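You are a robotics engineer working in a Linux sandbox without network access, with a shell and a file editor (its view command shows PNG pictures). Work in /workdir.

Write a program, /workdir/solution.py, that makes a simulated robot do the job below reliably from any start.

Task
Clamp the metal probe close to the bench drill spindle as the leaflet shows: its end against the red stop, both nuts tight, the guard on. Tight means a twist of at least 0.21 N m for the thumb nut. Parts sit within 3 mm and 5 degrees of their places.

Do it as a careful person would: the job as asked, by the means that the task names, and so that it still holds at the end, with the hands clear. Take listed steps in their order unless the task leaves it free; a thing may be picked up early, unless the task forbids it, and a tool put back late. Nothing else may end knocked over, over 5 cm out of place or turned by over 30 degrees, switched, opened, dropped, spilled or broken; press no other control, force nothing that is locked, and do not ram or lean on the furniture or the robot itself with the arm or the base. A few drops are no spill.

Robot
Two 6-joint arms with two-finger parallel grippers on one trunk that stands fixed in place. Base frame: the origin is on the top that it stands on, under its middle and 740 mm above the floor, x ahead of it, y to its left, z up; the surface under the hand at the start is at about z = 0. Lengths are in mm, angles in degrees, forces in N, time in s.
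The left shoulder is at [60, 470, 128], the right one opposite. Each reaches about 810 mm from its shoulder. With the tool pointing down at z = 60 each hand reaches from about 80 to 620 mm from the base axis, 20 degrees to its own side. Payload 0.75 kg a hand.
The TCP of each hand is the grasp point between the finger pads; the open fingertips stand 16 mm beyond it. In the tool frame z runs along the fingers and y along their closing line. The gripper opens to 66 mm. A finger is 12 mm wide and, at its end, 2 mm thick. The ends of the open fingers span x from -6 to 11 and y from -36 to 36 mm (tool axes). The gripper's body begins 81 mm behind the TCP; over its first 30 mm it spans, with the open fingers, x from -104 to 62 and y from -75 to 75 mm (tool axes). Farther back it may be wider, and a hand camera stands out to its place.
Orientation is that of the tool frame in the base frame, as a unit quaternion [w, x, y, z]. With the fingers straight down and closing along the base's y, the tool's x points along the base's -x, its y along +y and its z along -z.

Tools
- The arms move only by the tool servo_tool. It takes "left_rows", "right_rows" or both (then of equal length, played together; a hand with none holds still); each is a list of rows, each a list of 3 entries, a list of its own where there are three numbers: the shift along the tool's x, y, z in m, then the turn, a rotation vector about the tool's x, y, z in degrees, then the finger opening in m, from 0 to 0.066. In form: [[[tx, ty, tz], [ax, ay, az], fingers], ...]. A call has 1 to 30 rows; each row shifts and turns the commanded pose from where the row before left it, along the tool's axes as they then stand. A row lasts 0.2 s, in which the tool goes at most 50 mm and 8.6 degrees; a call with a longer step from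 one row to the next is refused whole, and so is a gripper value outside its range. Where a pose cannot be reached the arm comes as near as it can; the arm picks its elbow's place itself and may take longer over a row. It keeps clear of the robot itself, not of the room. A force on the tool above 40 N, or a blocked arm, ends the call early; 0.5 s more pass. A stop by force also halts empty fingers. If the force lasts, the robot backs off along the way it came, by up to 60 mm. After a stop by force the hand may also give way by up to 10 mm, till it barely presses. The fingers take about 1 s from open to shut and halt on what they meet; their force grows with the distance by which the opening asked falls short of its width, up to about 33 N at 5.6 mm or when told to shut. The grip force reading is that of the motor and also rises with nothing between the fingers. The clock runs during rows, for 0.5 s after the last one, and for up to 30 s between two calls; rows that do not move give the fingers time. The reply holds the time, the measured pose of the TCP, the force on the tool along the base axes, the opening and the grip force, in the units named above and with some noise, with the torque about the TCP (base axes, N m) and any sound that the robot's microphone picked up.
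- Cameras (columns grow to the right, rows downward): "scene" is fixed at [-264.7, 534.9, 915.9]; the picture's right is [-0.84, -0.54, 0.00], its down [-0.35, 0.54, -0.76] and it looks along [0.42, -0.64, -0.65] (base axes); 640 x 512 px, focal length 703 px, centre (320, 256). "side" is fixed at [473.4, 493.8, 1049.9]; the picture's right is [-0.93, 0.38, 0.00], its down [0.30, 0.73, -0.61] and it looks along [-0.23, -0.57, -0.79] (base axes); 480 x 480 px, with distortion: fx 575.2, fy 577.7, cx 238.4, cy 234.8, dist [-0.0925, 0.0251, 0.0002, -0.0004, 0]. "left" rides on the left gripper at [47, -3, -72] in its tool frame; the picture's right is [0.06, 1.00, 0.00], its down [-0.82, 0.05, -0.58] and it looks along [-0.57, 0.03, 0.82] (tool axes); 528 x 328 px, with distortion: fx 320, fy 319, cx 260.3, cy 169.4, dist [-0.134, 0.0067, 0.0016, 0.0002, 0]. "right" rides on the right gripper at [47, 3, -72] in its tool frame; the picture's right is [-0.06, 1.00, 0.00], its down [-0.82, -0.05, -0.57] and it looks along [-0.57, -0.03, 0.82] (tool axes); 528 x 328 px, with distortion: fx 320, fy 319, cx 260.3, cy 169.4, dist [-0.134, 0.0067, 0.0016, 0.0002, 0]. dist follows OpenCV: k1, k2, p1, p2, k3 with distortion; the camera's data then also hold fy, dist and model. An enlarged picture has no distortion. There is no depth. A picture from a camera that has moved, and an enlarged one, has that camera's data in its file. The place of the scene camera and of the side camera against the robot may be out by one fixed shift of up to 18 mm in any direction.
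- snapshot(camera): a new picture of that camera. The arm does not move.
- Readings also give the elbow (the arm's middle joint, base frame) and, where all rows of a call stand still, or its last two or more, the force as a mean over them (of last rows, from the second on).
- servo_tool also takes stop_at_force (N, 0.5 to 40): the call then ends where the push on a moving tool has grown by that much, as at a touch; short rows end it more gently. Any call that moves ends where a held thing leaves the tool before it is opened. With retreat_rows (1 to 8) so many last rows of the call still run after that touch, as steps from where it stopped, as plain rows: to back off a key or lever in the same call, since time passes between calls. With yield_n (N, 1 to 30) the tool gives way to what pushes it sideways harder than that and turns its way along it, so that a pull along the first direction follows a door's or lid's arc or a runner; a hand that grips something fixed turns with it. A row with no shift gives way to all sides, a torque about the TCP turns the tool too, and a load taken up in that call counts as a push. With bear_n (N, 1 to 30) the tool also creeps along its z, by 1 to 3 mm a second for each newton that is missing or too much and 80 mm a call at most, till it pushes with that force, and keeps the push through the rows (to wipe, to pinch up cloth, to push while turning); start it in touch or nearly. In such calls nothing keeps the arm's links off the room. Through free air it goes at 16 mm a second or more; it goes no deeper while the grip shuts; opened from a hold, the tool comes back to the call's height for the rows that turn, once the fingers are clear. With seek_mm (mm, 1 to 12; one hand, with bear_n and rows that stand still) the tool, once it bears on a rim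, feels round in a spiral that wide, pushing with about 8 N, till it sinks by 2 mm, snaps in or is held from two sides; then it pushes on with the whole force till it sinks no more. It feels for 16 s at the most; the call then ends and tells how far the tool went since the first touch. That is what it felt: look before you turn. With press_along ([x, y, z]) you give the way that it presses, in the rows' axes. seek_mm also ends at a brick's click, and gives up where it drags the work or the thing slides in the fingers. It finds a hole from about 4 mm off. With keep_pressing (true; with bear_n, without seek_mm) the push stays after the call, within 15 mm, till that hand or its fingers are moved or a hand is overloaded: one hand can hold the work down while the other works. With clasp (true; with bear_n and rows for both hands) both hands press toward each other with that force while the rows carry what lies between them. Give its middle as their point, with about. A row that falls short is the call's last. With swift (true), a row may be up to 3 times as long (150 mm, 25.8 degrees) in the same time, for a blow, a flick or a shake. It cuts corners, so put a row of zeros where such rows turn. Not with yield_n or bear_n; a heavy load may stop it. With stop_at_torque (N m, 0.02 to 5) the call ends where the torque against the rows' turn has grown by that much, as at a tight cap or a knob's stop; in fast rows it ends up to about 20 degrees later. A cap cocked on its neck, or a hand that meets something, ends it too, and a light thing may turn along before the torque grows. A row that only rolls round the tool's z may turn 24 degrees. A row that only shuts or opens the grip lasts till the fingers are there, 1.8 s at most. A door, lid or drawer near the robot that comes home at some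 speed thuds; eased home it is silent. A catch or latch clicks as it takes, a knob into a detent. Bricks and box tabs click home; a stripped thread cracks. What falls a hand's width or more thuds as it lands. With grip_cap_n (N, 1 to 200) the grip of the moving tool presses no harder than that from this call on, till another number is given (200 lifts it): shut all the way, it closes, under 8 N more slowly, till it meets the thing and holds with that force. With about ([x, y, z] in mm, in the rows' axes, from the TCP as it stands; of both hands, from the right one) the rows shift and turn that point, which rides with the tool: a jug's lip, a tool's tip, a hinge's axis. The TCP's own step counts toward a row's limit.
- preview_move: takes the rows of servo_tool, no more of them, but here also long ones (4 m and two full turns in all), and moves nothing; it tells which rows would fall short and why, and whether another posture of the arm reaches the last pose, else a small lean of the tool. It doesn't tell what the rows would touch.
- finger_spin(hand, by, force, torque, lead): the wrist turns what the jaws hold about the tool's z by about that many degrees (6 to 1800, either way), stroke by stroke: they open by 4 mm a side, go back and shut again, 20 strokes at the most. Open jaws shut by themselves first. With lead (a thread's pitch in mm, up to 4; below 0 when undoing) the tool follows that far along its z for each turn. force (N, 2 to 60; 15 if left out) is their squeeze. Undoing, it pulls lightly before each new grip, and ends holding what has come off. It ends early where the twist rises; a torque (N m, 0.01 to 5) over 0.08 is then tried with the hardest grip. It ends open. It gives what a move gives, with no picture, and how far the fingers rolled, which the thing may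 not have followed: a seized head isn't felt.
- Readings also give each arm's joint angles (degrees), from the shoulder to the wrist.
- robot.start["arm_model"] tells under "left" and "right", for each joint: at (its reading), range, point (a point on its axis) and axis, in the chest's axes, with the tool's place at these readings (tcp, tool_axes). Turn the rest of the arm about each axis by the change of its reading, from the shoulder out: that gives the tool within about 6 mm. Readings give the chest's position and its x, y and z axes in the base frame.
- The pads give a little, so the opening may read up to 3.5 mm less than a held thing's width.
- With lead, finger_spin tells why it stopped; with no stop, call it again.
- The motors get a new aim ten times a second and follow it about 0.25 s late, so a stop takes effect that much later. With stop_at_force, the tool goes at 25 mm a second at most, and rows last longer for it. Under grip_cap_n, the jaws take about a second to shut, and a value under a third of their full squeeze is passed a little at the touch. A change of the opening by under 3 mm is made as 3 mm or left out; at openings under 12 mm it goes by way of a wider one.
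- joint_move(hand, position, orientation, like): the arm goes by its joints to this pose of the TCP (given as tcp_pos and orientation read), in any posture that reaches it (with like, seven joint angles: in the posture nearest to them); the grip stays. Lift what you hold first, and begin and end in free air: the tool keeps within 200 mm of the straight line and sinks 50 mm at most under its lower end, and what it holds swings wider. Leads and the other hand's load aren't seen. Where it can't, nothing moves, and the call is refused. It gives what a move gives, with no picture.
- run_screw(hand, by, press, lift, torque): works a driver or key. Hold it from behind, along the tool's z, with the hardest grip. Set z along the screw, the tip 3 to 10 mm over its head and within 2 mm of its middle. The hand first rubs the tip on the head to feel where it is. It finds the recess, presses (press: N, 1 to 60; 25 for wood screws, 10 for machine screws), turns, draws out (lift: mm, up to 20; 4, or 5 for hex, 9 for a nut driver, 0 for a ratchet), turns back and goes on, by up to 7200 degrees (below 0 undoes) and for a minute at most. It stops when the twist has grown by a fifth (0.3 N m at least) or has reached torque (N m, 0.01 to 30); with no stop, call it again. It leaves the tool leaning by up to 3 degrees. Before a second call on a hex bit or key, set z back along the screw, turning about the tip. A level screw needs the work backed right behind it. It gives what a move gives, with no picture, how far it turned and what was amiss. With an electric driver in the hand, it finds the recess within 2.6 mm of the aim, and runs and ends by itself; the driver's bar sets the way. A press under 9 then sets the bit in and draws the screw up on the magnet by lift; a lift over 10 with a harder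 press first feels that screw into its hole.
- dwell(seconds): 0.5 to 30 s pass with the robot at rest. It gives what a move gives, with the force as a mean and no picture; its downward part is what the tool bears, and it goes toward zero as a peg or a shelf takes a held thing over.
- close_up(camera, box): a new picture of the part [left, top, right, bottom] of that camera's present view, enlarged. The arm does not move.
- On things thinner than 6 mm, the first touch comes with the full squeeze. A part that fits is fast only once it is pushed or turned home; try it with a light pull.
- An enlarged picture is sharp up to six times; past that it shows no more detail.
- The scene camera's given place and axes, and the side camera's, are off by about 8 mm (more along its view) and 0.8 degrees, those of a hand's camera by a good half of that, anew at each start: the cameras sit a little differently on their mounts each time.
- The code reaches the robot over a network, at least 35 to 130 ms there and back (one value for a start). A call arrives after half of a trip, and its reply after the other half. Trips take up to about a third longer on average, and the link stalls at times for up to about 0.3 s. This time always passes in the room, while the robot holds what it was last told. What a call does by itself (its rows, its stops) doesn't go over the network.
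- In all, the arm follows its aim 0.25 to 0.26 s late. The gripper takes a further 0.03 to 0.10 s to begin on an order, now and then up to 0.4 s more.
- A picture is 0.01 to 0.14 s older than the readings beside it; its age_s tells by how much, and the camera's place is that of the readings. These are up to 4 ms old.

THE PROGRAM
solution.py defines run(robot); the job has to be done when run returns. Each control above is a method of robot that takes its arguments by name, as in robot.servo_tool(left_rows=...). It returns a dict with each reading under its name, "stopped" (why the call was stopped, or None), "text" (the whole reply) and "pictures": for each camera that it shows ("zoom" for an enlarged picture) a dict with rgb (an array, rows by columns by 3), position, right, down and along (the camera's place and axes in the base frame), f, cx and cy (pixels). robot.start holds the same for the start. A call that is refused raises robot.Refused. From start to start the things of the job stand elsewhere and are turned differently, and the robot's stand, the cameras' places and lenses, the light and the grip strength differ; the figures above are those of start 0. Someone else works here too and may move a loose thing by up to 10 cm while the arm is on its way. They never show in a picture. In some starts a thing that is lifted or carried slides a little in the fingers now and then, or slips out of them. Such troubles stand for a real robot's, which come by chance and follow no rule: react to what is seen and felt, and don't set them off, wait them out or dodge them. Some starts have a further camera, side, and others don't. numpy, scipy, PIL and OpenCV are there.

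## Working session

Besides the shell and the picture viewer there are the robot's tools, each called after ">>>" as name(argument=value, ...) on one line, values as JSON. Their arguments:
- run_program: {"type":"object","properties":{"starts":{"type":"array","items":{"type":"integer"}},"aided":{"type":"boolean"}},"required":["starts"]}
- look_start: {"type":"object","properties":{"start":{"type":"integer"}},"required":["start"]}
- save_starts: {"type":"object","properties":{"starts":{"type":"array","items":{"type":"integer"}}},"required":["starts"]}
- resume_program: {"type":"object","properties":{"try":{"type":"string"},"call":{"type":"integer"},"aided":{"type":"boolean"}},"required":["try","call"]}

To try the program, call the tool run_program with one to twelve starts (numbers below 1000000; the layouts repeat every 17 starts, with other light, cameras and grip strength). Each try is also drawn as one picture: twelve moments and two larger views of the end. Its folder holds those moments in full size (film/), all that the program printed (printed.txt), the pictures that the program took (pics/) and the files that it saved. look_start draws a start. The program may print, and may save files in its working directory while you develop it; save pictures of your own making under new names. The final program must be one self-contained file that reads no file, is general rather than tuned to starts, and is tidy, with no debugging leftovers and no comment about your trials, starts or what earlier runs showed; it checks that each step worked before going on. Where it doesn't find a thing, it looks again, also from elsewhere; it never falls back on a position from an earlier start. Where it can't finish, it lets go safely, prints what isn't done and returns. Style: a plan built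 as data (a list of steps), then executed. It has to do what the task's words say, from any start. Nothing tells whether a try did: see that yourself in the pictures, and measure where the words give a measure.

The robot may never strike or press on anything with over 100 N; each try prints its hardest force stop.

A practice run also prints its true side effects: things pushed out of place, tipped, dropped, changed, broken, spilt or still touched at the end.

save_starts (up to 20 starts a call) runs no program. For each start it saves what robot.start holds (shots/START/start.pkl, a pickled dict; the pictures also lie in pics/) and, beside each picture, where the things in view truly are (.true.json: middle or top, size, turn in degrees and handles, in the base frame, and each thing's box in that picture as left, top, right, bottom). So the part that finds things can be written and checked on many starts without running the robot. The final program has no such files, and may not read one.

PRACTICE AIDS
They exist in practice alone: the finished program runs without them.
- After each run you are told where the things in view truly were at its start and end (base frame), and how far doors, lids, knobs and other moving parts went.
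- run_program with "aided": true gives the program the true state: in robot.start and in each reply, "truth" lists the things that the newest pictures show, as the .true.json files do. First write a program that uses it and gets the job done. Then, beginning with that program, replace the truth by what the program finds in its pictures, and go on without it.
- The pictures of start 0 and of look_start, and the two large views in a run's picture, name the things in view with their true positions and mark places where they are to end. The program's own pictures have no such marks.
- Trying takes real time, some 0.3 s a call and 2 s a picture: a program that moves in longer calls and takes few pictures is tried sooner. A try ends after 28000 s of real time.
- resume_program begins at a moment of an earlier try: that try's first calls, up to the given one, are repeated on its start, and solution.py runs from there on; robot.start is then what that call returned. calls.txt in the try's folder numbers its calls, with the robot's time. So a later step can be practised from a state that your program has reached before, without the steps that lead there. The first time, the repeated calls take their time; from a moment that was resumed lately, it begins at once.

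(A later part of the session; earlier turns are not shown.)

```bash
cd /workdir; cat src/30_models.py src/35_kinds.py src/45_find.py
```

```text
# --------------------------------------------------------------------------- the kit and the hand
# The plate's frame lies in the middle of its top, with y toward the drill and x toward the column.
# A part's frame lies on its underside, in the axis of the hole that finds its pin first.

PLATE_HALF = np.array([65.0, 138.0])
PLATE_HEIGHT = 16.0
STUD_X, STUD_YS, STUD_HEIGHT = -16.0, (18.0, -68.0), 62.0
THREAD_HEIGHT, PITCH = 52.0, 1.25  # above its thread a stud is plain
GUIDE_X, GUIDE_HEIGHT = -39.0, 44.0
PROBE_X, PROBE_HEIGHT, PROBE_HALF, PROBE_RADIUS = 3.0, 23.2, 90.0, 1.75
STOP_Y, STOP_RADIUS, STOP_PIN_HEIGHT = -109.4, 11.0, 22.0
GUARD_X, GUARD_Y, GUARD_PIN_HEIGHT = -41.0, 96.0, 12.0
SPINDLE, COLUMN = (3.0, 96.0), (47.0, 96.0)
SCREWS = ((54.0, -118.0), (-54.0, -118.0), (-54.0, 111.0))

TALLEST = 270.0  # nothing on the bench reaches higher

# Upright cylinders as (x, y, radius, foot, top).
DRILL = [(*SPINDLE, 10, 19, 29), (*SPINDLE, 9, 29, 88), (*SPINDLE, 23.5, 88, 215), (*SPINDLE, 28.5, 125, 163),
         (*COLUMN, 16, 0, 12), (*COLUMN, 11.5, 0, 200), (*COLUMN, 24, 125, 163), (25, 96, 24, 125, 163),
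         (20, 96, 22, 215, 238), (62, 100, 22, 170, 238)]
PINS = ([(STUD_X, y, 3.8, 0, STUD_HEIGHT) for y in STUD_YS] + [(GUIDE_X, y, 3.0, 0, GUIDE_HEIGHT) for y in STUD_YS]
        + [(PROBE_X, STOP_Y, 4.0, 0, STOP_PIN_HEIGHT)]
        + [(GUARD_X, GUARD_Y + y, 2.5, 0, GUARD_PIN_HEIGHT) for y in (-22, 22)])


def cylinder(x, y, radius, foot, top):
    return np.vstack([[x, y, z] + radius * ring(12) for z in (foot, top)])


def plate_shape():
    shape = Shape(1.2)
    for axis, side in itertools.product((0, 1), (-1, 1)):
        out, along = side * np.eye(3)[axis], np.eye(3)[1 - axis] * PLATE_HALF[1 - axis]
        middle = out * (PLATE_HALF[axis] - 0.2)
        shape.line(middle - along - 0.4 * out, middle + along - 0.4 * out, EZ, EZ + out, False, 1.5, 3.0)
        shape.line(middle - along - 0.4 * EZ, middle + along - 0.4 * EZ, out, EZ + out, True, 1.0, 3.0)
    shape.body(corners((*-PLATE_HALF, -PLATE_HEIGHT), (*PLATE_HALF, 0)))
    for x, y, radius, _, top in PINS:
        cone = 2.3 if top == STUD_HEIGHT else 1.2
        shape.lathe((x, y), [(radius, 0), (radius, top - cone), (radius - 1.15, top)], (1, 2), 0.25)
    for screw in SCREWS:
        shape.lathe(screw, [(3.85, 0), (3.85, 2.5), (3.35, 3)], weight=2.0)
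    shape.lathe(COLUMN, [(15.9, 0), (15.9, 11), (15, 12)], weight=0.5)
    shape.lathe(SPINDLE, [(10, 19.2), (10, 28.3)], weight=0.5)
    for body in DRILL[1:4] + DRILL[5:8]:
        shape.body(cylinder(*body))
    return shape


def cradle_shape():
    shape = Shape(1.5).prism([(-35, 0), (33, 0), (33, 24), (22.5, 24), (19, 20.5), (15.5, 24), (-35, 24)], 14)
    for z, up in ((24, 1), (0, -1)):
        shape.hole((0, 0, z), 4.25, up=up).hole((-23, 0, z), 3.35, up=up)
    for low, high in ((-35, 15.5), (22.5, 33)):
        shape.body(corners((low, -14, 0), (high, 14, 24)))
    return shape.body(corners((-35, -14, 0), (33, 14, 20.5)))


def strap_shape():
    shape = Shape(1.3).prism([(-33, -2), (-29, -2), (-29, 0), (28, 0), (28, 10), (-33, 10)], 10)
    for x, radius in ((0, 4.25), (-23, 3.25)):
        shape.hole((x, 0, 10), radius).hole((x, 0, 0), radius, 1.5, -1)
    return shape.body(corners((-33, -10, 0), (28, 10, 10))).body(corners((-33, -10, -2), (-29, 10, 0)))


def collar_shape():
    shape = Shape(0.8).lathe((0, 0), [(8.9, 0), (9.5, 0.6), (9.5, 8.4), (8.9, 9)], (0, 1, 2, 3))
    return shape.hole((0, 0, 9), 4.5, 1.0).hole((0, 0, 0), 4.5, 1.0, -1)


def nut_shape():
    shape = Shape(1.0).lathe((0, 0), [(9, 0), (9, 7)], (0,))
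    shape.lathe((0, 0), [(14, 7), (14.8, 7.8), (14.8, 18.2), (14, 19)], (0, 3))
    return shape.hole((0, 0, 19), 4.1).hole((0, 0, 0), 4.1, up=-1)


def stop_shape():
    return Shape(1.0).lathe((0, 0), [(11, 0), (11, 34.5), (9.5, 36)], (0, 1, 2)).hole((0, 0, 0), 4.2, up=-1)


def guard_shape():
    shape = Shape(1.3).box((-1.3, -30.5, 21), (1.3, 30.5, 58), crease=False)
    shape.bodies.clear()  # the pane is clear
    shape.box((-8, -31, 0), (8, 31, 13.6)).body(corners((-3.4, -16, 13), (3.4, 16, 19)))
    return shape.hole((0, -22, 13.6), 2.7, 0.3).hole((0, 22, 13.6), 2.7, 0.3)


def probe_shape():
    """The probe lies along its own z."""
    return Shape(2.5).lathe((0, 0), [(PROBE_RADIUS, -PROBE_HALF), (PROBE_RADIUS, PROBE_HALF)], (0, 1), 1.0)


PLATE = plate_shape()

TIP = np.array([3.3, 0.0, 17.2])  # the middle of the fingertips, in the tool's frame
FULL_OPENING = 66.0
FINGER = np.array([(-1.7, -0.1, 17.2), (8.3, -0.1, 17.2), (-1.7, 2, 17.2), (8.3, 2, 17.2), (-24, 6, -45), (21, 6, -45),
                   (-24, 16, -45), (21, 30, -45), (-24, 6, -72), (21, 6, -72), (-24, 30, -72), (21, 30, -72)])
HAND_BODY = [
    np.array([(x, y, z) for z in (-97, -76) for x, y in ((-22, -75), (-22, 75), (18, -75), (18, 75), (30, -20), (30, 20))]),
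    corners((30, -12, -88), (62, 12, -64)),  # the hand camera
    np.array([(x, y, z) for y in (-22, 22) for x, z in ((-60, -82), (-104, -100), (-94, -132), (-20, -125), (-20, -95))]),
    corners((-42, -26, -225), (24, 26, -97))]  # the wrist

FOREARM = {2: [corners((-25, -48, -24), (70, 48, 24)), corners((70, -21, -16), (200, 21, 16))],  # by joint frame
           3: [corners((198, -23, -23), (265, 45, 23)), corners((265, -25, -23), (323, 25, 23))]}


def finger_points(opening):
    return [(FINGER + [0, opening / 2, 0]) * [1, side, 1] for side in (-1, 1)]


def finger_shape(opening):
    shape = Shape(1.0)
    toward_camera = (1, 0, -1)
    for side in (-1, 1):
        for a, b in (((8.3, -0.16, 17.3), (-1.65, -0.16, 17.3)), ((8.3, 1.5, 17.3), (14.15, 14.5, -12)),
                     ((-1.65, -0.16, 17.3), (-15.95, 3.85, -22))):
            a, b = ((np.array(p) + [0, opening / 2, 0]) * [1, side, 1] for p in (a, b))
            shape.line(a, b, toward_camera, toward_camera)
    return shape


class Pinch(NamedTuple):
    """Where fingers can close on a part, along which way, on what width, and how far their tips go beyond.

    Fingers that come askew, swivelled about the upright or rolled sideways so far, square the part up as they close.
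    No corner of a tip may come farther under the point than there is room for.
    """
    point: tuple
    closing: np.ndarray
    width: float
    depth: float
    swivel: float = 0.0
    roll: float = 0.0
    room: float = np.inf

    def depth_at(self, lean):
        sine, cosine = np.abs([np.sin(np.radians(lean)), np.cos(np.radians(lean))])
        return min(self.depth, (self.room - 5 * sine) / cosine) if cosine > 0.6 else min(self.depth, self.room)


class Kind:
    """A kind of part: its looks, the ways in which it can lie, and the ways to hold it.

    The first rest is the way it comes, and the first pinch is the best.
    """

    def __init__(self, name, count, shape, colour, rests, symmetries, pinches, painted=None, level=0.0):
        self.name, self.count, self.shape, self.colour, self.level = name, count, shape, colour, level
        self.symmetries, self.pinches = symmetries, pinches
        self.round = len(symmetries) > 2
        self.painted = shape.points if painted is None else painted
        self.rests = [shift(z=-carry(rest, shape.points)[:, 2].min()) @ rest for rest in rests]
        self.middle = (shape.points.min(axis=0) + shape.points.max(axis=0)) / 2
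        self.cloud = cloud(shape.points, 4.0)

    def alike(self, pose):
        """The poses in which a part looks and serves the same as in this one."""
        return [pose @ symmetry for symmetry in self.symmetries]

    def flipped(self, pose, quarters=False):
        """This pose and the others in which the part's coloured body fills about the same place."""
        centre = (self.painted.min(axis=0) + self.painted.max(axis=0)) / 2
        long = np.eye(3)[np.ptp(self.painted, axis=0).argmax()]
        flips = [turn(*angle * long) @ turn(*end * np.roll(long, 1))
                 for angle in range(0, 360, 90 if quarters else 180) for end in (0, 180)]
        return [pose @ shift(*centre) @ flip @ shift(*-centre) for flip in ([UPRIGHT, OVERTURNED] if self.round else flips)]

    def lowest(self, pose):
        return carry(pose, self.shape.points)[:, 2].min()


UPRIGHT, OVERTURNED, ON_SIDE = np.eye(4), turn(x=180), turn(x=90)
TUMBLED = [ON_SIDE, turn(x=-90), OVERTURNED, turn(y=90), turn(y=-90)]
ROUND = [turn(z=angle) for angle in range(0, 360, 15)]

CRADLE = Kind('cradle', 2, cradle_shape(), 'black', [UPRIGHT, *TUMBLED], [UPRIGHT],
              [Pinch((-3, 0, 12), EY, 28, 5, 30), Pinch((-3, 0, 12), EZ, 24, 5, 30)])
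STRAP = Kind('strap', 2, strap_shape(), 'grey', [turn(y=1.9), *TUMBLED], [UPRIGHT],
             [Pinch((-2.7, 0, 5), EY, 20, 4, 36, room=4.2), Pinch((-2.5, 0, 5), EX, 61, 4, room=4.0),
              Pinch((-2.7, 0, 5), EZ, 10, 3, 30)])
COLLAR = Kind('collar', 2, collar_shape(), 'black', [UPRIGHT, ON_SIDE], ROUND,
              [Pinch((0, 0, 4.5), EY, 19, 4, room=3.3)])
NUT = Kind('thumb nut', 2, nut_shape(), 'yellow', [UPRIGHT, ON_SIDE, OVERTURNED], ROUND,
           [Pinch((0, 0, 13), EY, 29.6, 4), Pinch((0, 0, 13), EY, 29.6, 1)])
STOP = Kind('end stop', 1, stop_shape(), 'red', [UPRIGHT, ON_SIDE, OVERTURNED], ROUND, [Pinch((0, 0, 20), EY, 22, 5)])
GUARD = Kind('guard', 1, guard_shape(), 'yellow', [UPRIGHT, turn(y=98)], [UPRIGHT, turn(z=180)],
             [Pinch((0, 0, 7), EY, 62, 2), Pinch((0, 0, 40), EX, 2.6, 8, 44), Pinch((0, 0, 48), EX, 2.6, 6, 44, 34)],
             painted=corners((-8, -31, 0), (8, 31, 13.6)))
PROBE = Kind('probe', 1, probe_shape(), 'grey', [ON_SIDE], [UPRIGHT, turn(y=180)],
             [Pinch((0, 0, 14), EX, 3.5, 9), Pinch((0, 0, 14), EX, 3.5, 0.8)], level=24.5)
KINDS = [CRADLE, STRAP, COLLAR, NUT, STOP, GUARD, PROBE]

# --------------------------------------------------------------------------- finding things

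BENCH = np.array([(-20.0, -620.0), (560.0, 230.0)])  # the corners of the part of the bench that is searched
LYING = [4, 4, 1, 1, 1, 8]  # the doubt in the pose of a thing that lies on the bench, in the bench's axes


def in_axes(doubt, axes):
    """The spread that this doubt along and about other axes has in a thing's own; axes: its pose in those."""
    both = np.kron(np.eye(2), axes[:3, :3])
    return both.T @ np.diag(np.square(doubt)) @ both


def best_fit(shape, views, guesses, doubt, reach, blockers=()):
    fits = [fit_shape(shape, views, guess, in_axes(doubt, guess), reach, blockers) for guess in guesses]
    return max(fits, key=lambda fit: fit.score * fit.support)


def fit_any_way_up(kind, views, guesses, doubt, blockers, quarters=False):
    """The best fit of a part about these poses or flipped over, and whether it is flipped."""
    fits = [(best_fit(kind.shape, views, poses, doubt, 2.5, blockers), number > 0)
            for number, poses in enumerate(zip(*(kind.flipped(guess, quarters) for guess in guesses)))]
    return max(fits, key=lambda item: item[0].support * (1 - 0.2 / max(item[0].score, 0.2)) * (1 if item[1] else 1.06))


def match_outline(signs, inside, rim):
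    """The best score (up to 2) and place of a patch that is of the colour inside and not on its rim."""
    kernel = (inside / max(inside.sum(), 1) - rim / max(rim.sum(), 1)).astype(np.float32)
    scores = cv2.filter2D(signs, -1, kernel, borderType=cv2.BORDER_CONSTANT)
    row, column = np.unravel_index(scores.argmax(), scores.shape)
    return float(scores[row, column]), row, column


def find_plate(view):
    """The plate's fit in a view, with no idea of where it stands."""
    step = 4.0
    xs, ys = (np.arange(low, high, step) for low, high in BENCH.T)
    points = np.stack([*np.meshgrid(xs, ys, indexing='ij'), np.full((len(xs), len(ys)), PLATE_HEIGHT)], axis=-1)
    columns, rows = np.clip(view.project(points).round().astype(int), 0, view.size - 1).transpose(2, 0, 1)
    seen = view.shows(points.reshape(-1, 3)).reshape(rows.shape)
    signs = (seen * np.where(view.colours['grey'][rows, columns], 1, -1)).astype(np.float32)
    patch = np.stack(np.meshgrid(*[np.arange(-180, 181, step)] * 2, indexing='ij'), axis=-1)
    found = []
    for yaw in range(-90, 90, 3):
        out = (np.abs(patch @ turn(z=yaw)[:2, :2]) - PLATE_HALF).max(axis=-1)
        found.append((*match_outline(signs, out < 0, (out > 0) & (out < 20)), yaw))
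    _, i, j, yaw = max(found)
    guesses = [shift(xs[i], ys[j], PLATE_HEIGHT) @ turn(z=yaw + flip) for flip in (0, 180)]
    return max((best_fit(PLATE, [view], guesses, [25, 25, 20, 5, 5, 6], reach) for reach in (12, 6)),
               key=lambda fit: fit.support)


def open_pixels(view, blockers, level=1.0, margin=1.0, within=None):
    """The mask of the pixels that show this level, in the searched part of the bench or within the plate at a pose."""
    points = view.ground(view.grid(4), level)
    if within is None:
        free = np.all((points[..., :2] > BENCH[0]) & (points[..., :2] < BENCH[1]), axis=-1)
    else:
        free = np.all(np.abs(carry(inv(within), points)[..., :2]) < PLATE_HALF - margin, axis=-1)
    free &= ~hidden(points.reshape(-1, 3), view.eye, [*view.blockers, *blockers], margin).reshape(free.shape)
    return cv2.resize(free.astype(np.uint8), tuple(view.size), interpolation=cv2.INTER_NEAREST) > 0


def silhouette(view, kind, pose):
    """The outline of a part's coloured body, in pixels."""
    return cv2.convexHull(view.project(carry(pose, kind.painted)).astype(np.float32))[:, 0]


def poses_for_blob(view, kind, signs, box, centre, level):
    """The poses in which a part of this kind would best fill a blob: score, pose, whether it is the usual."""
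    left, top, width, height = box
    out = []
    for number, rest in enumerate(kind.rests):
        rest = shift(z=max(level, kind.level)) @ rest
        middle = carry(rest, kind.painted).mean(axis=0)
        place = view.ground(centre, middle[2])
        spans = np.sort(np.ptp(carry(rest, kind.painted), axis=0)[:2])
        turns = [0] if kind.round and abs(rest[2, 2]) > 0.9 else np.arange(0, 180, min(12, 70 * spans[0] / spans[1]))
        found = []
        for yaw in turns:
            pose = shift(*place) @ turn(z=yaw) @ shift(*-middle) @ rest
            outline = silhouette(view, kind, pose) - centre
            if not 0.25 < width * height / max(np.prod(np.ptp(outline, axis=0)), 1) < 12:
                continue
            half = int(np.abs(outline).max()) + 5
            inside = np.zeros((2 * half + 1,) * 2, np.uint8)
            cv2.fillConvexPoly(inside, np.int32((outline + half) * 16), 1, shift=4)
            inside = cv2.erode(inside, np.ones((2, 2), np.uint8)) if inside.sum() > 150 * 9 else inside
            rim = cv2.dilate(inside, np.ones((7, 7), np.uint8)) - inside
            x, y = max(left - 8, 0), max(top - 8, 0)
            score, row, column = match_outline(signs[y:top + height + 8, x:left + width + 8], inside, rim)
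            found.append((score, shift(*view.ground((x + column, y + row), middle[2]) - place) @ pose))
        if found:
            out.append((*max(found, key=lambda item: item[0]), number == 0))
    return out


def find_parts(view, kinds, blockers, level=0.0):
    """All that look like parts of these kinds, lying on this level, as (merit, kind, pose)."""
    free = open_pixels(view, blockers)
    out = []
    for kind in kinds:
        mask = view.colours[kind.colour] & free
        signs = (free * np.where(mask, 1, -1)).astype(np.float32)
        _, _, boxes, centres = cv2.connectedComponentsWithStats(
            cv2.morphologyEx(mask.astype(np.uint8), cv2.MORPH_CLOSE, np.ones((3, 3), np.uint8)))
        for box, centre in zip(boxes[1:], centres[1:]):
            matches = poses_for_blob(view, kind, signs, box[:4], centre, level) if box[4] > 40 else []
            top = max([match[0] for match in matches], default=0.0)
            options = []
            for likeness, guess, usual in matches:
                if likeness > max(1.15, top - 0.2):
                    flips = (0,) if kind.round and abs(guess[2, 2]) > 0.9 else (0, 180)
                    fit = best_fit(kind.shape, [view], [spun(guess, kind.middle, a) for a in flips], LYING, 3.0, blockers)
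                    options.append((likeness * fit.score * (1.15 if usual else 1.0), kind, fit.pose))
            out += sorted(options, key=lambda option: -option[0])[:1]
    return sorted(out, key=lambda option: -option[0])


def patches(view, kind, mask):
    """The outlines, in pixels, of the patches in a mask that are about as large as a part; the largest first."""
    _, labels = cv2.connectedComponents(cv2.dilate(mask.astype(np.uint8), np.ones((9, 9), np.uint8)))
    small, middle, large = np.sort(np.ptp(kind.painted, axis=0))
    out = []
    for number in np.flatnonzero(np.bincount(labels[mask], minlength=1) > 60):
        outline = cv2.convexHull(np.argwhere(mask & (labels == number))[:, ::-1].astype(np.float32))[:, 0]
        on_bench = view.ground(outline, PLATE_HEIGHT)[:, :2].astype(np.float32)
        length, area = 2 * cv2.minEnclosingCircle(on_bench)[1], cv2.contourArea(cv2.convexHull(on_bench))
        if 0.35 * large < length < 2 * large + 15 and 0.4 * small * middle < area < 4 * (middle + 5) * (large + 5):
            out.append((area, outline))
    return [outline for _, outline in sorted(out, key=lambda item: -item[0])]


def fit_outlines(kind, views, outlines):
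    """The poses, of all that there are, in which a part fills these outlines best; a little of it may be hidden."""
    ways = ring(20)[:, :2]
    rays = [unit(view.ground(outline.mean(axis=0), 0.0) - view.eye) for view, outline in zip(views, outlines)]
    across = [np.eye(3) - np.outer(ray, ray) for ray in rays]
    place = np.linalg.solve(sum(across), sum(a @ view.eye for a, view in zip(across, views)))
    body = kind.painted[ConvexHull(kind.painted).vertices]
    centre = body.mean(axis=0)

    def cost(places, turns):
        points = places[:, None] + np.einsum('nij,kj->nki', turns.as_matrix(), body - centre)
        total = np.minimum(points[..., 2].min(axis=1) + 1, 0) ** 2
        for view, outline in zip(views, outlines):
            over = (view.project(points) @ ways.T).max(axis=1) - (outline @ ways.T).max(axis=0)
            over *= np.linalg.norm(place - view.eye) / view.focal[0]
            total += np.where(over > 0, np.log1p(over ** 2), 2 * np.log1p(over ** 2)).sum(axis=1)
        return total

    random = np.random.default_rng(0)
    turns = Rotation.from_quat(random.normal(size=(1500, 4)))
    turns = turns[np.argsort(cost(np.tile(place, (len(turns), 1)), turns))[:24]]
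    places = np.tile(place, (len(turns), 1))
    for spread in np.geomspace(8, 0.4, 25):
        steps = spread * random.normal(size=(len(turns), 30, 6)) * (np.arange(30) > 0)[:, None]
        parents = np.repeat(np.arange(len(turns)), 30)
        places = places[parents] + 0.5 * steps.reshape(-1, 6)[:, :3]
        turns = Rotation.from_rotvec(steps.reshape(-1, 6)[:, 3:], degrees=True) * turns[parents]
        costs = cost(places, turns).reshape(-1, 30)
        best = 30 * np.arange(len(costs)) + costs.argmin(axis=1)
        places, turns = places[best], turns[best]
    out = []
    for k in np.argsort(costs.min(axis=1)):
        pose = frame(turns[int(k)].as_matrix(), places[k]) @ shift(*-centre)
        if all(cKDTree(carry(other, body)).query(carry(pose, body))[0].max() > 5 for other in out):
            out.append(pose)
    return out[:3]


def laid_flat(kind, pose):
    """The pose of a part, made exact where it lies about flat on the bench or on the plate."""
    for level, rest, alike in itertools.product((0, PLATE_HEIGHT), kind.rests, kind.alike(pose)):
        up = alike[:3, :3] @ rest[2, :3]
        flat = turned(alike, kind.middle, untwist(align(up, EZ))[3:])
        if angle_between(up, EZ) < 4 and abs(kind.lowest(flat) - level) < 2.5:
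            return raised(flat, level - kind.lowest(flat))
    return pose


def probe_pose(middle, along):
    across = unit(np.cross(EZ, along))
    return frame(np.c_[across, np.cross(unit(along), across), unit(along)], middle)


def probe_slide(views, pose):
    """How far along its axis the probe lies from this pose, told by its ends before a warm ground; or None."""
    steps, slides = np.arange(-30, 30, 0.2), []
    across = np.r_[-5, np.arange(-2, 2.1, 0.5), 5][:, None] * unit(np.cross(EZ, pose[:3, 2]))
    before = np.repeat([0, 1 / 15], [16, 15])
    for view, side in itertools.product(views, (-1, 1)):
        ridge = carry(pose, side * (PROBE_HALF + steps)[:, None] * EZ) + PROBE_RADIUS * EZ
        cool = view.coolness.sample(view.project(ridge[:, None] + across))[..., 0]
        rod, flanks = cool[:, 1:-1].max(axis=1), cool[:, [0, -1]].max(axis=1)
        fall = ndimage.convolve1d(rod, before - before[::-1])
        fall *= view.shows(ridge) & (ndimage.convolve1d(rod - flanks, before) > 30)
        if fall.max() > 35:
            slides.append(side * steps[fall.argmax()])
    return np.median(slides) if slides else None


def fit_probe(views, guesses, doubt, blockers=()):
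    fit = max((best_fit(PROBE.shape, some, guesses, doubt, 3.0, blockers)
               for some in (views, [view.coolness for view in views])), key=lambda fit: fit.score)
    fit.pose = fit.pose @ shift(z=probe_slide(views, fit.pose) or 0.0)
    return fit


def find_leaflet(views, blockers, behind):
    """The pose of the middle of the leaflet's foot, which stands behind this x; or None."""
    feet = []
    for view in views:
        pixels = view.grid(4)
        points = view.ground(pixels, 0.0)
        mask = view.colours['grey'][2::4, 2::4] & (points[..., 0] > behind) & (points[..., 1] < BENCH[1, 1] - 200)
        mask &= ~hidden(points.reshape(-1, 3), view.eye, [*view.blockers, *blockers], 6.0).reshape(mask.shape)
        _, labels, boxes, _ = cv2.connectedComponentsWithStats(
            cv2.morphologyEx(mask.astype(np.uint8), cv2.MORPH_OPEN, np.ones((5, 5), np.uint8)))
        feet += [points[labels == k] for k in range(1, len(boxes)) if boxes[k, 4] > 500]
    if not feet:
        return None
    feet = np.vstack(feet)
    near = feet[feet[:, 0] < np.percentile(feet[:, 0], 0.5) + 60]
    middle = near.mean(axis=0)
    depth, yaw = max((np.percentile((near - middle) @ turn(z=yaw)[:3, 0], 1), yaw) for yaw in range(-15, 16))
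    return shift(*middle) @ turn(z=yaw) @ shift(depth - 4)
```

```bash
cd /workdir; cat dev/ev.sh; cat dev/lib.py; cat dev/x15.py; cat dev/sh.py; cat dev/ed.py; cat src/40_view.py
```

```text
#!/bin/bash
# ev.sh RUN : events of a run
grep -E '^[A-Z][a-z]+ .*: |Giving|cannot|DROP|AGAIN|FAILED|Trace|Error|drops at|^detour|examined|FLIPPED|doubts|STOP.*force|Not done|is clamped' /workdir/runs/$1*/printed.txt | sed 's/ *#[0-9]\+ *//g; s/the commanded pose.*//' | cut -c1-${W:-190} | uniq -c | sed 's/^ *1 //'
from scipy.optimize import least_squares
import glob,os,sys,pickle,json
_here='/workdir/dev'
for _f in sorted(glob.glob(_here+'/../src/[0-9]*.py')): exec(compile(open(_f).read(),_f,'exec'))
from PIL import Image
np.set_printoptions(precision=2, suppress=True, linewidth=200)
def campose(p): return frame(np.array([p['right'],p['down'],p['along']]).T,p['position'])
def toolpose(r,h='right'):
    q=r[h+'_orientation']; return frame(Rotation.from_quat([*q[1:],q[0]]).as_matrix(),r[h+'_tcp_pos'])
def overlay(view,items,k=2,rot=True,blockers=(),gain=1.0):
    im=cv2.resize(np.clip(255*(view.rgb/255)**(1/gain),0,255).astype(np.uint8),None,fx=k,fy=k,interpolation=cv2.INTER_CUBIC)
    for shape,pose in items:
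        e=Edges(view,shape,pose,1.0,blockers)
        if not len(e.points): continue
        m,t=e.match(pose,0.3)
        for p,tt,w in zip(e.pixels,t,e.weight):
            c=(0,255,0) if tt>0.3*w else (255,0,255)
            cv2.circle(im,tuple(int(round(x*16)) for x in ((p+.5)*k-.5)),12,c,-1,cv2.LINE_AA,4)
    return im[::-1,::-1] if rot else im
def mont(ims,nc,out='/workdir/pics/m.png'):
    ims=list(ims); h=max(i.shape[0] for i in ims); w=max(i.shape[1] for i in ims)
    M=np.zeros((h*((len(ims)+nc-1)//nc),w*nc,3),np.uint8)
    for k,i in enumerate(ims): M[k//nc*h:k//nc*h+i.shape[0],k%nc*w:k%nc*w+i.shape[1]]=i
    Image.fromarray(M).save(out)
def load(run):
    run=glob.glob('/workdir/runs/'+run+'*')[0]
    D=pickle.load(open(run+'/dumps.pkl','rb'))
    for d in D:
        if d['pic']['rgb'].ndim<3: d['pic']['rgb']=cv2.imdecode(d['pic']['rgb'],1)[...,::-1].copy()
    return D
KIND={k.name:k for k in KINDS}
def viewof(d): return View(d['pic'],d['pose'],moved(finger_planes(round(d['width'])),d['tool']))
class FakeRobot:
    def __init__(s,start): s.start=start
def bench_of(run,key):
    s=pickle.load(open(glob.glob('/workdir/runs/'+run+'*')[0]+'/states.pkl','rb'))[key]
    b=Bench(FakeRobot(s['start'])); arm,room=b.arm,b.room
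    for k,v in s['arm'].items(): setattr(arm,k,v)
    arm.reply=s['reply']; arm.calibration.values,arm.calibration.sights,room.floor=s['values'],s['sights'],s['floor']
    room.fixed={k:Solid(*v) for k,v in s['fixed'].items()}
    if 'drill' not in room.fixed:
        pp=room.fixed['plate'].pose; room.fixed.update(plate=Solid.of(SLAB,pp,6),drill=Solid.of(ON_SLAB,pp,6))
    for k,pose,merit,mounted,held in s['parts']:
        p=Part(KINDS[k],pose,merit); p.mounted=mounted; room.parts.append(p)
    return b
def log(*a): print(*a)
def dump(*a): pass
SOLIDS = {'plate': lambda p: Solid.of([cylinder(*b) for b in DRILL + PINS] + [corners((*-PLATE_HALF, -PLATE_HEIGHT), (*PLATE_HALF, 0))], p, 6)}
def bench_at(run, d, base=None):
    """a bench with the room as in dump d"""
    b = base or bench_of(run, 0)
    for k, p in d['fixed'].items(): b.room.fixed[k].pose = p
    b.room.fixed['drill'].pose = b.plate
    b.room.parts = []
    for n, p, m, h in d['parts']:
        q = Part(KIND[n], p, 1.0); q.mounted = m; b.room.parts.append(q)
    return b
# practice only: open the fingers in mid-carry to rehearse the recovery
DROP = {'left': None, 'plan': [], 'rng': None, 'arm': None}
_play = Arm.play
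def play(self, aims, **options):
    if self.held is None or DROP['left'] is None or self.slipped:
        return _play(self, aims, **options)
    if len(aims) <= DROP['left']:
        DROP['left'] -= len(aims)
        return _play(self, aims, **options)
    n, DROP['left'] = max(DROP['left'], 1), None
    rows = self.rows(aims[:n + 2], 1)[-30:] if False else self.rows(aims[:n + 2], 1)
    for row in rows[-3:]: row[2] = min(self.width + 9, 66) / 1000
    for first in range(0, len(rows), 30):
        self.reply = self.robot.servo_tool(right_rows=rows[first:first + 30])
    self.aim = aims[:n + 2][-1]; self.goal = self.readings; self.adrift = False
    self.held_width = np.inf
    log('DROPPED', self.held.kind.name, carry(self.pose @ self.in_hand, self.held.kind.middle))
    raise Trouble(f'the {self.held.kind.name} slipped out of the fingers')
Arm.play = play
_close_on = Fitter.close_on
def close_on(self, part, grasp, tool):
    tool = _close_on(self, part, grasp, tool)
    DROP['left'] = None
    if DROP['plan']:
        DROP['left'] = DROP['plan'].pop()
    return tool
Fitter.close_on = close_on
_lower = Fitter.lower
def lower(self, *a):
    DROP['left'] = None
    return _lower(self, *a)
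Fitter.lower = lower
_release = Fitter.release
def release(self):
    DROP['left'] = None
    return _release(self)
Fitter.release = release
_find_again = Bench.find_again
def find_again(self, part):
    _find_again(self, part)
    names = {CRADLE: 'probe cradle', STRAP: 'strap clamp', COLLAR: 'clamp collar', NUT: 'thumb nut', STOP: 'end stop', GUARD: 'spark guard', PROBE: 'short metal probe'}
    log('AGAIN', part.kind.name, [(p.middle.round().tolist(), p.pose[2, :3].round(2).tolist()) for p in self.loose(part.kind)],
        'TRUE', [(x['centre'], x.get('tilt')) for x in DEV.get('truth') or [] if isinstance(x, dict) and x.get('name') == names[part.kind]])
Bench.find_again = find_again
def _run(robot):
    rng = np.random.default_rng(int(abs(robot.start['right_tcp_pos'][0]) * 10 + robot.start['pictures']['right']['rgb'][::9, ::9].sum()))
    bench = Bench(robot)
    fitter = Fitter(bench)
    bench.survey()
    steps = [n for n, step in enumerate(PLAN) if step.action is not Fitter.tighten]
    chosen = set(rng.choice([0, 1, 2, 2, 3, 3, 4, 5, 6, 7, 8, 9, 13, 13], 6, replace=False).tolist())
    log('drops at', chosen)
    for n in steps:
        step = PLAN[n]
        save_state(bench, n)
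        log('=====', step.title)
        DROP['plan'] = [int(rng.integers(6, 45))] if n in chosen else []
        try:
            fitter.do(step)
        except (Trouble, StopIteration) as t:
            log('FAILED', step.title, t)
            try: fitter.stand_back()
            except Trouble as t: log('no stand back', t)
    save_state(bench, 99)
    fitter.stand_back()
    log('doubts', fitter.doubts)
Fitter.TRIES = 6
"""usage: sh.py RUN n n n ... (n: picture numbers; suffix r = raw) -> pics/m.png"""
exec(open('/workdir/dev/lib.py').read())
D=load(sys.argv[1]); ims=[]
for a in sys.argv[2:]:
    raw=a.endswith('r'); i=int(a.rstrip('r')); d=D[i]; v=viewof(d)
    nxt=D[min(i+(1 if 'dist' not in d['pic'] else 2),len(D)-1)]
    items=[] if raw else [(PLATE,d['plate'])]+[(KIND[n].shape,p) for n,p,m,h in d['parts']]
    k=min(1.0,700/v.size[0]) if v.size[0]>600 else 700/v.size[0]
    im=overlay(v,items,k=k,gain=1.3).copy()
    cv2.putText(im,'#%d'%i,(5,18),0,0.6,(255,255,0),2); ims.append(im)
mont(ims,2)
def sub(p,*pairs):
    p='/workdir/'+p; s=open(p).read()
    for a,b in pairs:
        assert s.count(a)==1,(p,a,s.count(a))
        s=s.replace(a,b)
    open(p,'w').write(s)
def cut(p,start,end,new):
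    """replace from the start marker up to (not including) the end marker"""
    p='/workdir/'+p; s=open(p).read()
    assert s.count(start)==1,(p,start,s.count(start))
    i=s.index(start); j=s.index(end,i+len(start)) if end else len(s)
    open(p,'w').write(s[:i]+new+s[j:])
# --------------------------------------------------------------------------- seeing


class View:
    """A picture with its lens, its camera's pose, and the bodies that stand in its way."""

    def __init__(self, picture, pose, blockers=()):
        self.picture = picture
        self.rgb = np.asarray(picture['rgb'], np.float32)
        self.smooth = cv2.GaussianBlur(self.rgb, (0, 0), 0.7)
        self.size = np.array(self.rgb.shape[1::-1])
        self.focal = np.array([picture['f'], picture.get('fy', picture['f'])], float)
        self.centre = np.array([picture['cx'], picture['cy']], float) - 0.5
        self.dist = np.array(picture.get('dist', np.zeros(5)), float)
        self.pose = pose
        self.blockers = list(blockers)

    @property
    def eye(self):
        return self.pose[:3, 3]

    def project(self, points):
        """The pixels of points; what lies far outside the picture stays outside."""
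        local = (np.asarray(points, float) - self.eye) @ self.pose[:3, :3]
        depth = np.maximum(local[..., 2], 1e-3)
        x, y = local[..., 0] / depth, local[..., 1] / depth
        r2 = np.minimum(x * x + y * y, 1.8)
        k1, k2, p1, p2, k3 = self.dist
        gain = 1 + r2 * (k1 + r2 * (k2 + r2 * k3))
        bent = np.stack([x * gain + 2 * p1 * x * y + p2 * (r2 + 2 * x * x),
                         y * gain + 2 * p2 * x * y + p1 * (r2 + 2 * y * y)], axis=-1)
        return np.clip(bent, -50, 50) * self.focal + self.centre

    def ground(self, pixels, height):
        """Where the rays through pixels meet the level of this height; rays that rise end far off."""
        bent = (np.asarray(pixels, float) - self.centre) / self.focal
        flat = cv2.undistortPoints(bent.reshape(-1, 1, 2), np.eye(3), self.dist).reshape(bent.shape)
        rays = flat @ self.pose[:3, :2].T + self.pose[:3, 2]
        return self.eye + rays * (height - self.eye[2]) / np.minimum(rays[..., 2:], -0.02)

    def grid(self, step):
        return np.stack(np.meshgrid(*(np.arange(step / 2, n, step) for n in self.size)), axis=-1)

    def colours(self):
        """Masks of the kit's colours, judged against the wood of the bench."""
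        r, g, b = np.log(self.smooth + 4).transpose(2, 0, 1)
        warm, red, bright = r - b, r - g, (r + g + b) / 3
        wood = (warm > 0.5) & (warm < 1.3) & (red > 0.17) & (red < 0.5) & (r > 4.2)
        usual = [np.median(v[wood]) for v in (warm, red, bright)] if wood.mean() > 0.01 else (0.8, 0.27, 4.6)
        warm, red, bright = warm - usual[0], red - usual[1], bright - usual[2]
        return {'black': (bright < -0.85) & (warm < 0.2), 'grey': (warm < -0.4 * usual[0]) & (bright > -0.6),
                'red': red > 0.65, 'yellow': (warm > 0.55) & (red < 0.65)}

    def coolness(self):
        """The view with warm colours dark and all greys bright: so bare metal shows on wood, however it shines."""
        r, _, b = np.log(self.rgb + 4).transpose(2, 0, 1)
        grey = np.clip(130 * (1.3 - r + b), 0, 255)
        return View({**self.picture, 'rgb': np.dstack([grey] * 3)}, self.pose, self.blockers)

    def crisp(self):
        """The mask of sharp edges, by which a grey thing shows on the grey plate."""
        grey = np.log(self.smooth.mean(axis=2) + 20)
        fine, coarse = (ndimage.gaussian_gradient_magnitude(grey, sigma) for sigma in (0.9, 3.0))
        return fine - coarse > 0.012

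    def inside(self, pixels, margin=2.0):
        return np.all((pixels > margin) & (pixels < self.size - 1 - margin), axis=-1)

    def shows(self, points, blockers=()):
        points = np.asarray(points, float)
        return self.inside(self.project(points)) & ~hidden(points, self.eye, [*self.blockers, *blockers], 0.0)

    def sample(self, pixels):
        pixels = np.asarray(pixels, np.float32)
        grid = pixels.reshape(len(pixels), -1, 2)
        colours = cv2.remap(self.smooth, grid, None, cv2.INTER_CUBIC, borderMode=cv2.BORDER_REPLICATE)
        return colours.reshape(*pixels.shape[:-1], 3)


class Edges:
    """The edges that a view shows near those of a shape at a supposed pose."""

    STEP = 0.5
    CHOICES = 4

    def __init__(self, view, shape, pose, reach, blockers=()):
        self.view = view
        points, along, weight = shape.outline(carry(inv(pose), view.eye))
        keep = view.shows(carry(pose, points), blockers)
        self.points, along, self.weight = points[keep], along[keep], weight[keep]
        if not keep.any():
            return
        placed = carry(pose, self.points)
        self.pixels = view.project(placed)
        self.scale = view.focal[0] / np.linalg.norm(placed - view.eye, axis=1)
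        run = view.project(carry(pose, self.points + 0.05 * along)) - self.pixels
        self.weight = self.weight * np.clip(np.linalg.norm(run, axis=1) / (0.03 * self.scale), 0, 1)
        run = unit(run)
        self.normal = run[:, ::-1] * [1, -1]
        span = float(np.clip(reach * np.median(self.scale), 3.0, 70.0))
        offsets = np.arange(-span - 1, span + 1.01, self.STEP)
        rays = self.pixels[:, None] + offsets[None, :, None] * self.normal[:, None]
        profile = sum(view.sample(rays + k * run[:, None]) for k in (-1.5, 0, 1.5)) / 3
        slope = np.linalg.norm(ndimage.gaussian_filter1d(profile, 1.2, axis=1, order=1), axis=2) / self.STEP
        level = ndimage.gaussian_filter1d(profile.mean(axis=2), 8, axis=1)
        contrast = slope / (level + 40) * view.inside(rays, 0.5)
        middle = slope[:, 1:-1]
        peaks = np.where((middle > slope[:, :-2]) & (middle >= slope[:, 2:]), contrast[:, 1:-1], 0.0)
        near = np.exp(-0.5 * (offsets[1:-1] / span) ** 2)
        best = np.argsort(-peaks * near, axis=1)[:, :self.CHOICES]
        rows = np.arange(len(best))[:, None]
        left, top, right = (slope[rows, best + k] for k in range(3))
        fine = 0.5 * (left - right) / np.minimum(left - 2 * top + right, -1e-6)
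        self.offsets = offsets[best + 1] + self.STEP * np.clip(fine, -1, 1)
        strength = np.maximum(peaks[rows, best] - 0.008, 0.0)
        self.strength = strength / (strength + 0.04)

    def position(self, pose):
        """How far across its edge each point has gone at this pose, in pixels."""
        return np.einsum('ij,ij->i', self.view.project(carry(pose, self.points)) - self.pixels, self.normal)

    def match(self, pose, blur):
        """Each point's miss, in pixels, and the trust in it, with so many mm allowed."""
        miss = self.offsets - self.position(pose)[:, None]
        width = np.maximum(blur * self.scale, 0.7)[:, None]
        trust = self.strength * np.exp(-0.5 * (miss / width) ** 2)
        rows, best = np.arange(len(miss)), trust.argmax(axis=1)
        return miss[rows, best], trust[rows, best] * self.weight


class Fit:
    """A fitted pose, how well the edges bear it out (0 to 1), and what they tell of it."""

    def __init__(self, pose, score=0.0, support=0.0, information=np.zeros((6, 6))):
        self.pose, self.score, self.support, self.information = pose, score, support, information


def fit_shape(shape, views, guess, doubt, reach=4.0, blockers=(), start=None):
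    """Fit a shape to the edges in the views. Doubt is that of the guess, along and about its axes."""
    doubt = np.asarray(doubt, float)
    prior = np.diag(doubt ** -2.0) if doubt.ndim == 1 else np.linalg.inv(doubt)
    nudges = [twist(0.01 * v) for v in np.eye(6)]
    pose = guess if start is None else start
    reaches = [reach / 2 ** k for k in range(8) if k == 0 or reach / 2 ** k > 0.35]
    for span in [reach, *reaches]:
        found = [Edges(view, shape, pose, 2 * span, blockers) for view in views]
        found = [edges for edges in found if len(edges.points)]
        if not found:
            return Fit(pose)
        slopes = [np.stack([edges.position(pose @ n) / 0.01 for n in nudges], axis=1) for edges in found]
        for blur in (span, 0.8 * span, 0.6 * span, 0.5 * span):
            information, pull = np.zeros((6, 6)), np.zeros(6)
            for edges, slope in zip(found, slopes):
                miss, trust = edges.match(pose, blur)
                trust = trust / (1.0 + (edges.scale * max(0.25, blur)) ** 2)
                information += slope.T @ (slope * trust[:, None])
                pull += slope.T @ (miss * trust)
            pose = pose @ twist(np.linalg.solve(information + prior, pull - prior @ untwist(inv(guess) @ pose)))
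    support = sum(edges.match(pose, 0.3)[1].sum() for edges in found)
    return Fit(pose, support / max(sum(edges.weight.sum() for edges in found), 1e-9), support, information)
```

```bash
cd /workdir; ls runs | tail -30; for s in 107 109 111 113 102 104; do echo == $s; grep -n "otherwise\|no way to hold\|slid too far\|met something" runs/015_start$s/printed.txt | head -20; done
```

```text
009_start1
010_start1
011_start1
012_start1
013_start1
013_start12
013_start13
013_start14
013_start2
013_start3
013_start8
013_start9
014_start17
014_start19
014_start21
014_start22
014_start23
014_start24
014_start27
014_start28
014_start29
014_start30
014_start32
014_start33
015_start102
015_start104
015_start107
015_start109
015_start111
015_start113
== 107
139:Fit the end stop: the end stop lies otherwise than it seemed to
154:Fit the end stop: the end stop lies otherwise than it seemed to
200:Lay the probe in: there is no way to hold the probe
203:Lay the probe in: the probe lies otherwise than it seemed to
209:Lay the probe in: there is no way to hold the probe
212:Lay the probe in: the probe lies otherwise than it seemed to
216:Lay the probe in: there is no way to hold the probe
217:FAILED Lay the probe in there is no way to hold the probe
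263:Fit the strap by the end stop: the strap lies otherwise than it seemed to
275:Fit the strap by the end stop: there is no way to hold the strap
288:Fit the strap by the end stop: there is no way to hold the strap
300:Fit the strap by the end stop: there is no way to hold the strap
312:Fit the strap by the end stop: there is no way to hold the strap
324:Fit the strap by the end stop: there is no way to hold the strap
325:FAILED Fit the strap by the end stop there is no way to hold the strap
== 109
262:Fit the collar by the drill: the collar lies otherwise than it seemed to
265:Fit the collar by the drill: the collar lies otherwise than it seemed to
282:Fit the collar by the drill: there is no way to hold the collar
294:Fit the collar by the drill: the collar has slid too far in the fingers
297:Fit the collar by the drill: the collar lies otherwise than it seemed to
300:Fit the collar by the drill: the collar lies otherwise than it seemed to
301:FAILED Fit the collar by the drill the collar lies otherwise than it seemed to
322:Fit the collar by the end stop: there is no way to hold the collar
325:Fit the collar by the end stop: the collar lies otherwise than it seemed to
328:Fit the collar by the end stop: the collar lies otherwise than it seemed to
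345:Fit the collar by the end stop: there is no way to hold the collar
== 111
150:Fit the end stop: the end stop lies otherwise than it seemed to
159:Fit the end stop: there is no way to hold the end stop
833:Lay the probe in: the probe lies otherwise than it seemed to
1226:Lay the probe in: there is no way to hold the probe
1808:Lay the probe in: the probe lies otherwise than it seemed to
2268:Lay the probe in: there is no way to hold the probe
2269:FAILED Lay the probe in there is no way to hold the probe
2276:Fit the strap by the drill: the strap lies otherwise than it seemed to
2322:Fit the strap by the end stop: there is no way to hold the strap
== 113
132:Fit the end stop: the end stop lies otherwise than it seemed to
141:Fit the end stop: there is no way to hold the end stop
150:Fit the end stop: there is no way to hold the end stop
153:Fit the end stop: the end stop lies otherwise than it seemed to
154:FAILED Fit the end stop the end stop lies otherwise than it seemed to
963:Lay the probe in: there is no way to hold the probe
966:Lay the probe in: the probe lies otherwise than it seemed to
992:Lay the probe in: there is no way to hold the probe
993:FAILED Lay the probe in there is no way to hold the probe
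1007:Fit the strap by the drill: the arm met something on its way
1010:Fit the strap by the drill: the strap has slid too far in the fingers
1020:Fit the strap by the drill: the arm met something on its way
1023:Fit the strap by the drill: the strap has slid too far in the fingers
1034:Fit the strap by the drill: the arm met something on its way
1037:Fit the strap by the drill: the strap has slid too far in the fingers
1038:FAILED Fit the strap by the drill the strap has slid too far in the fingers
1594:Fit the collar by the drill: the collar has slid too far in the fingers
== 102
196:Fit the strap by the end stop: the strap lies otherwise than it seemed to
205:Fit the strap by the end stop: there is no way to hold the strap
1647:Fit the guard: there is no way to hold the guard
1740:Fit the guard: there is no way to hold the guard
1835:Fit the guard: there is no way to hold the guard
== 104
1445:Fit the guard: the guard has slid too far in the fingers
```

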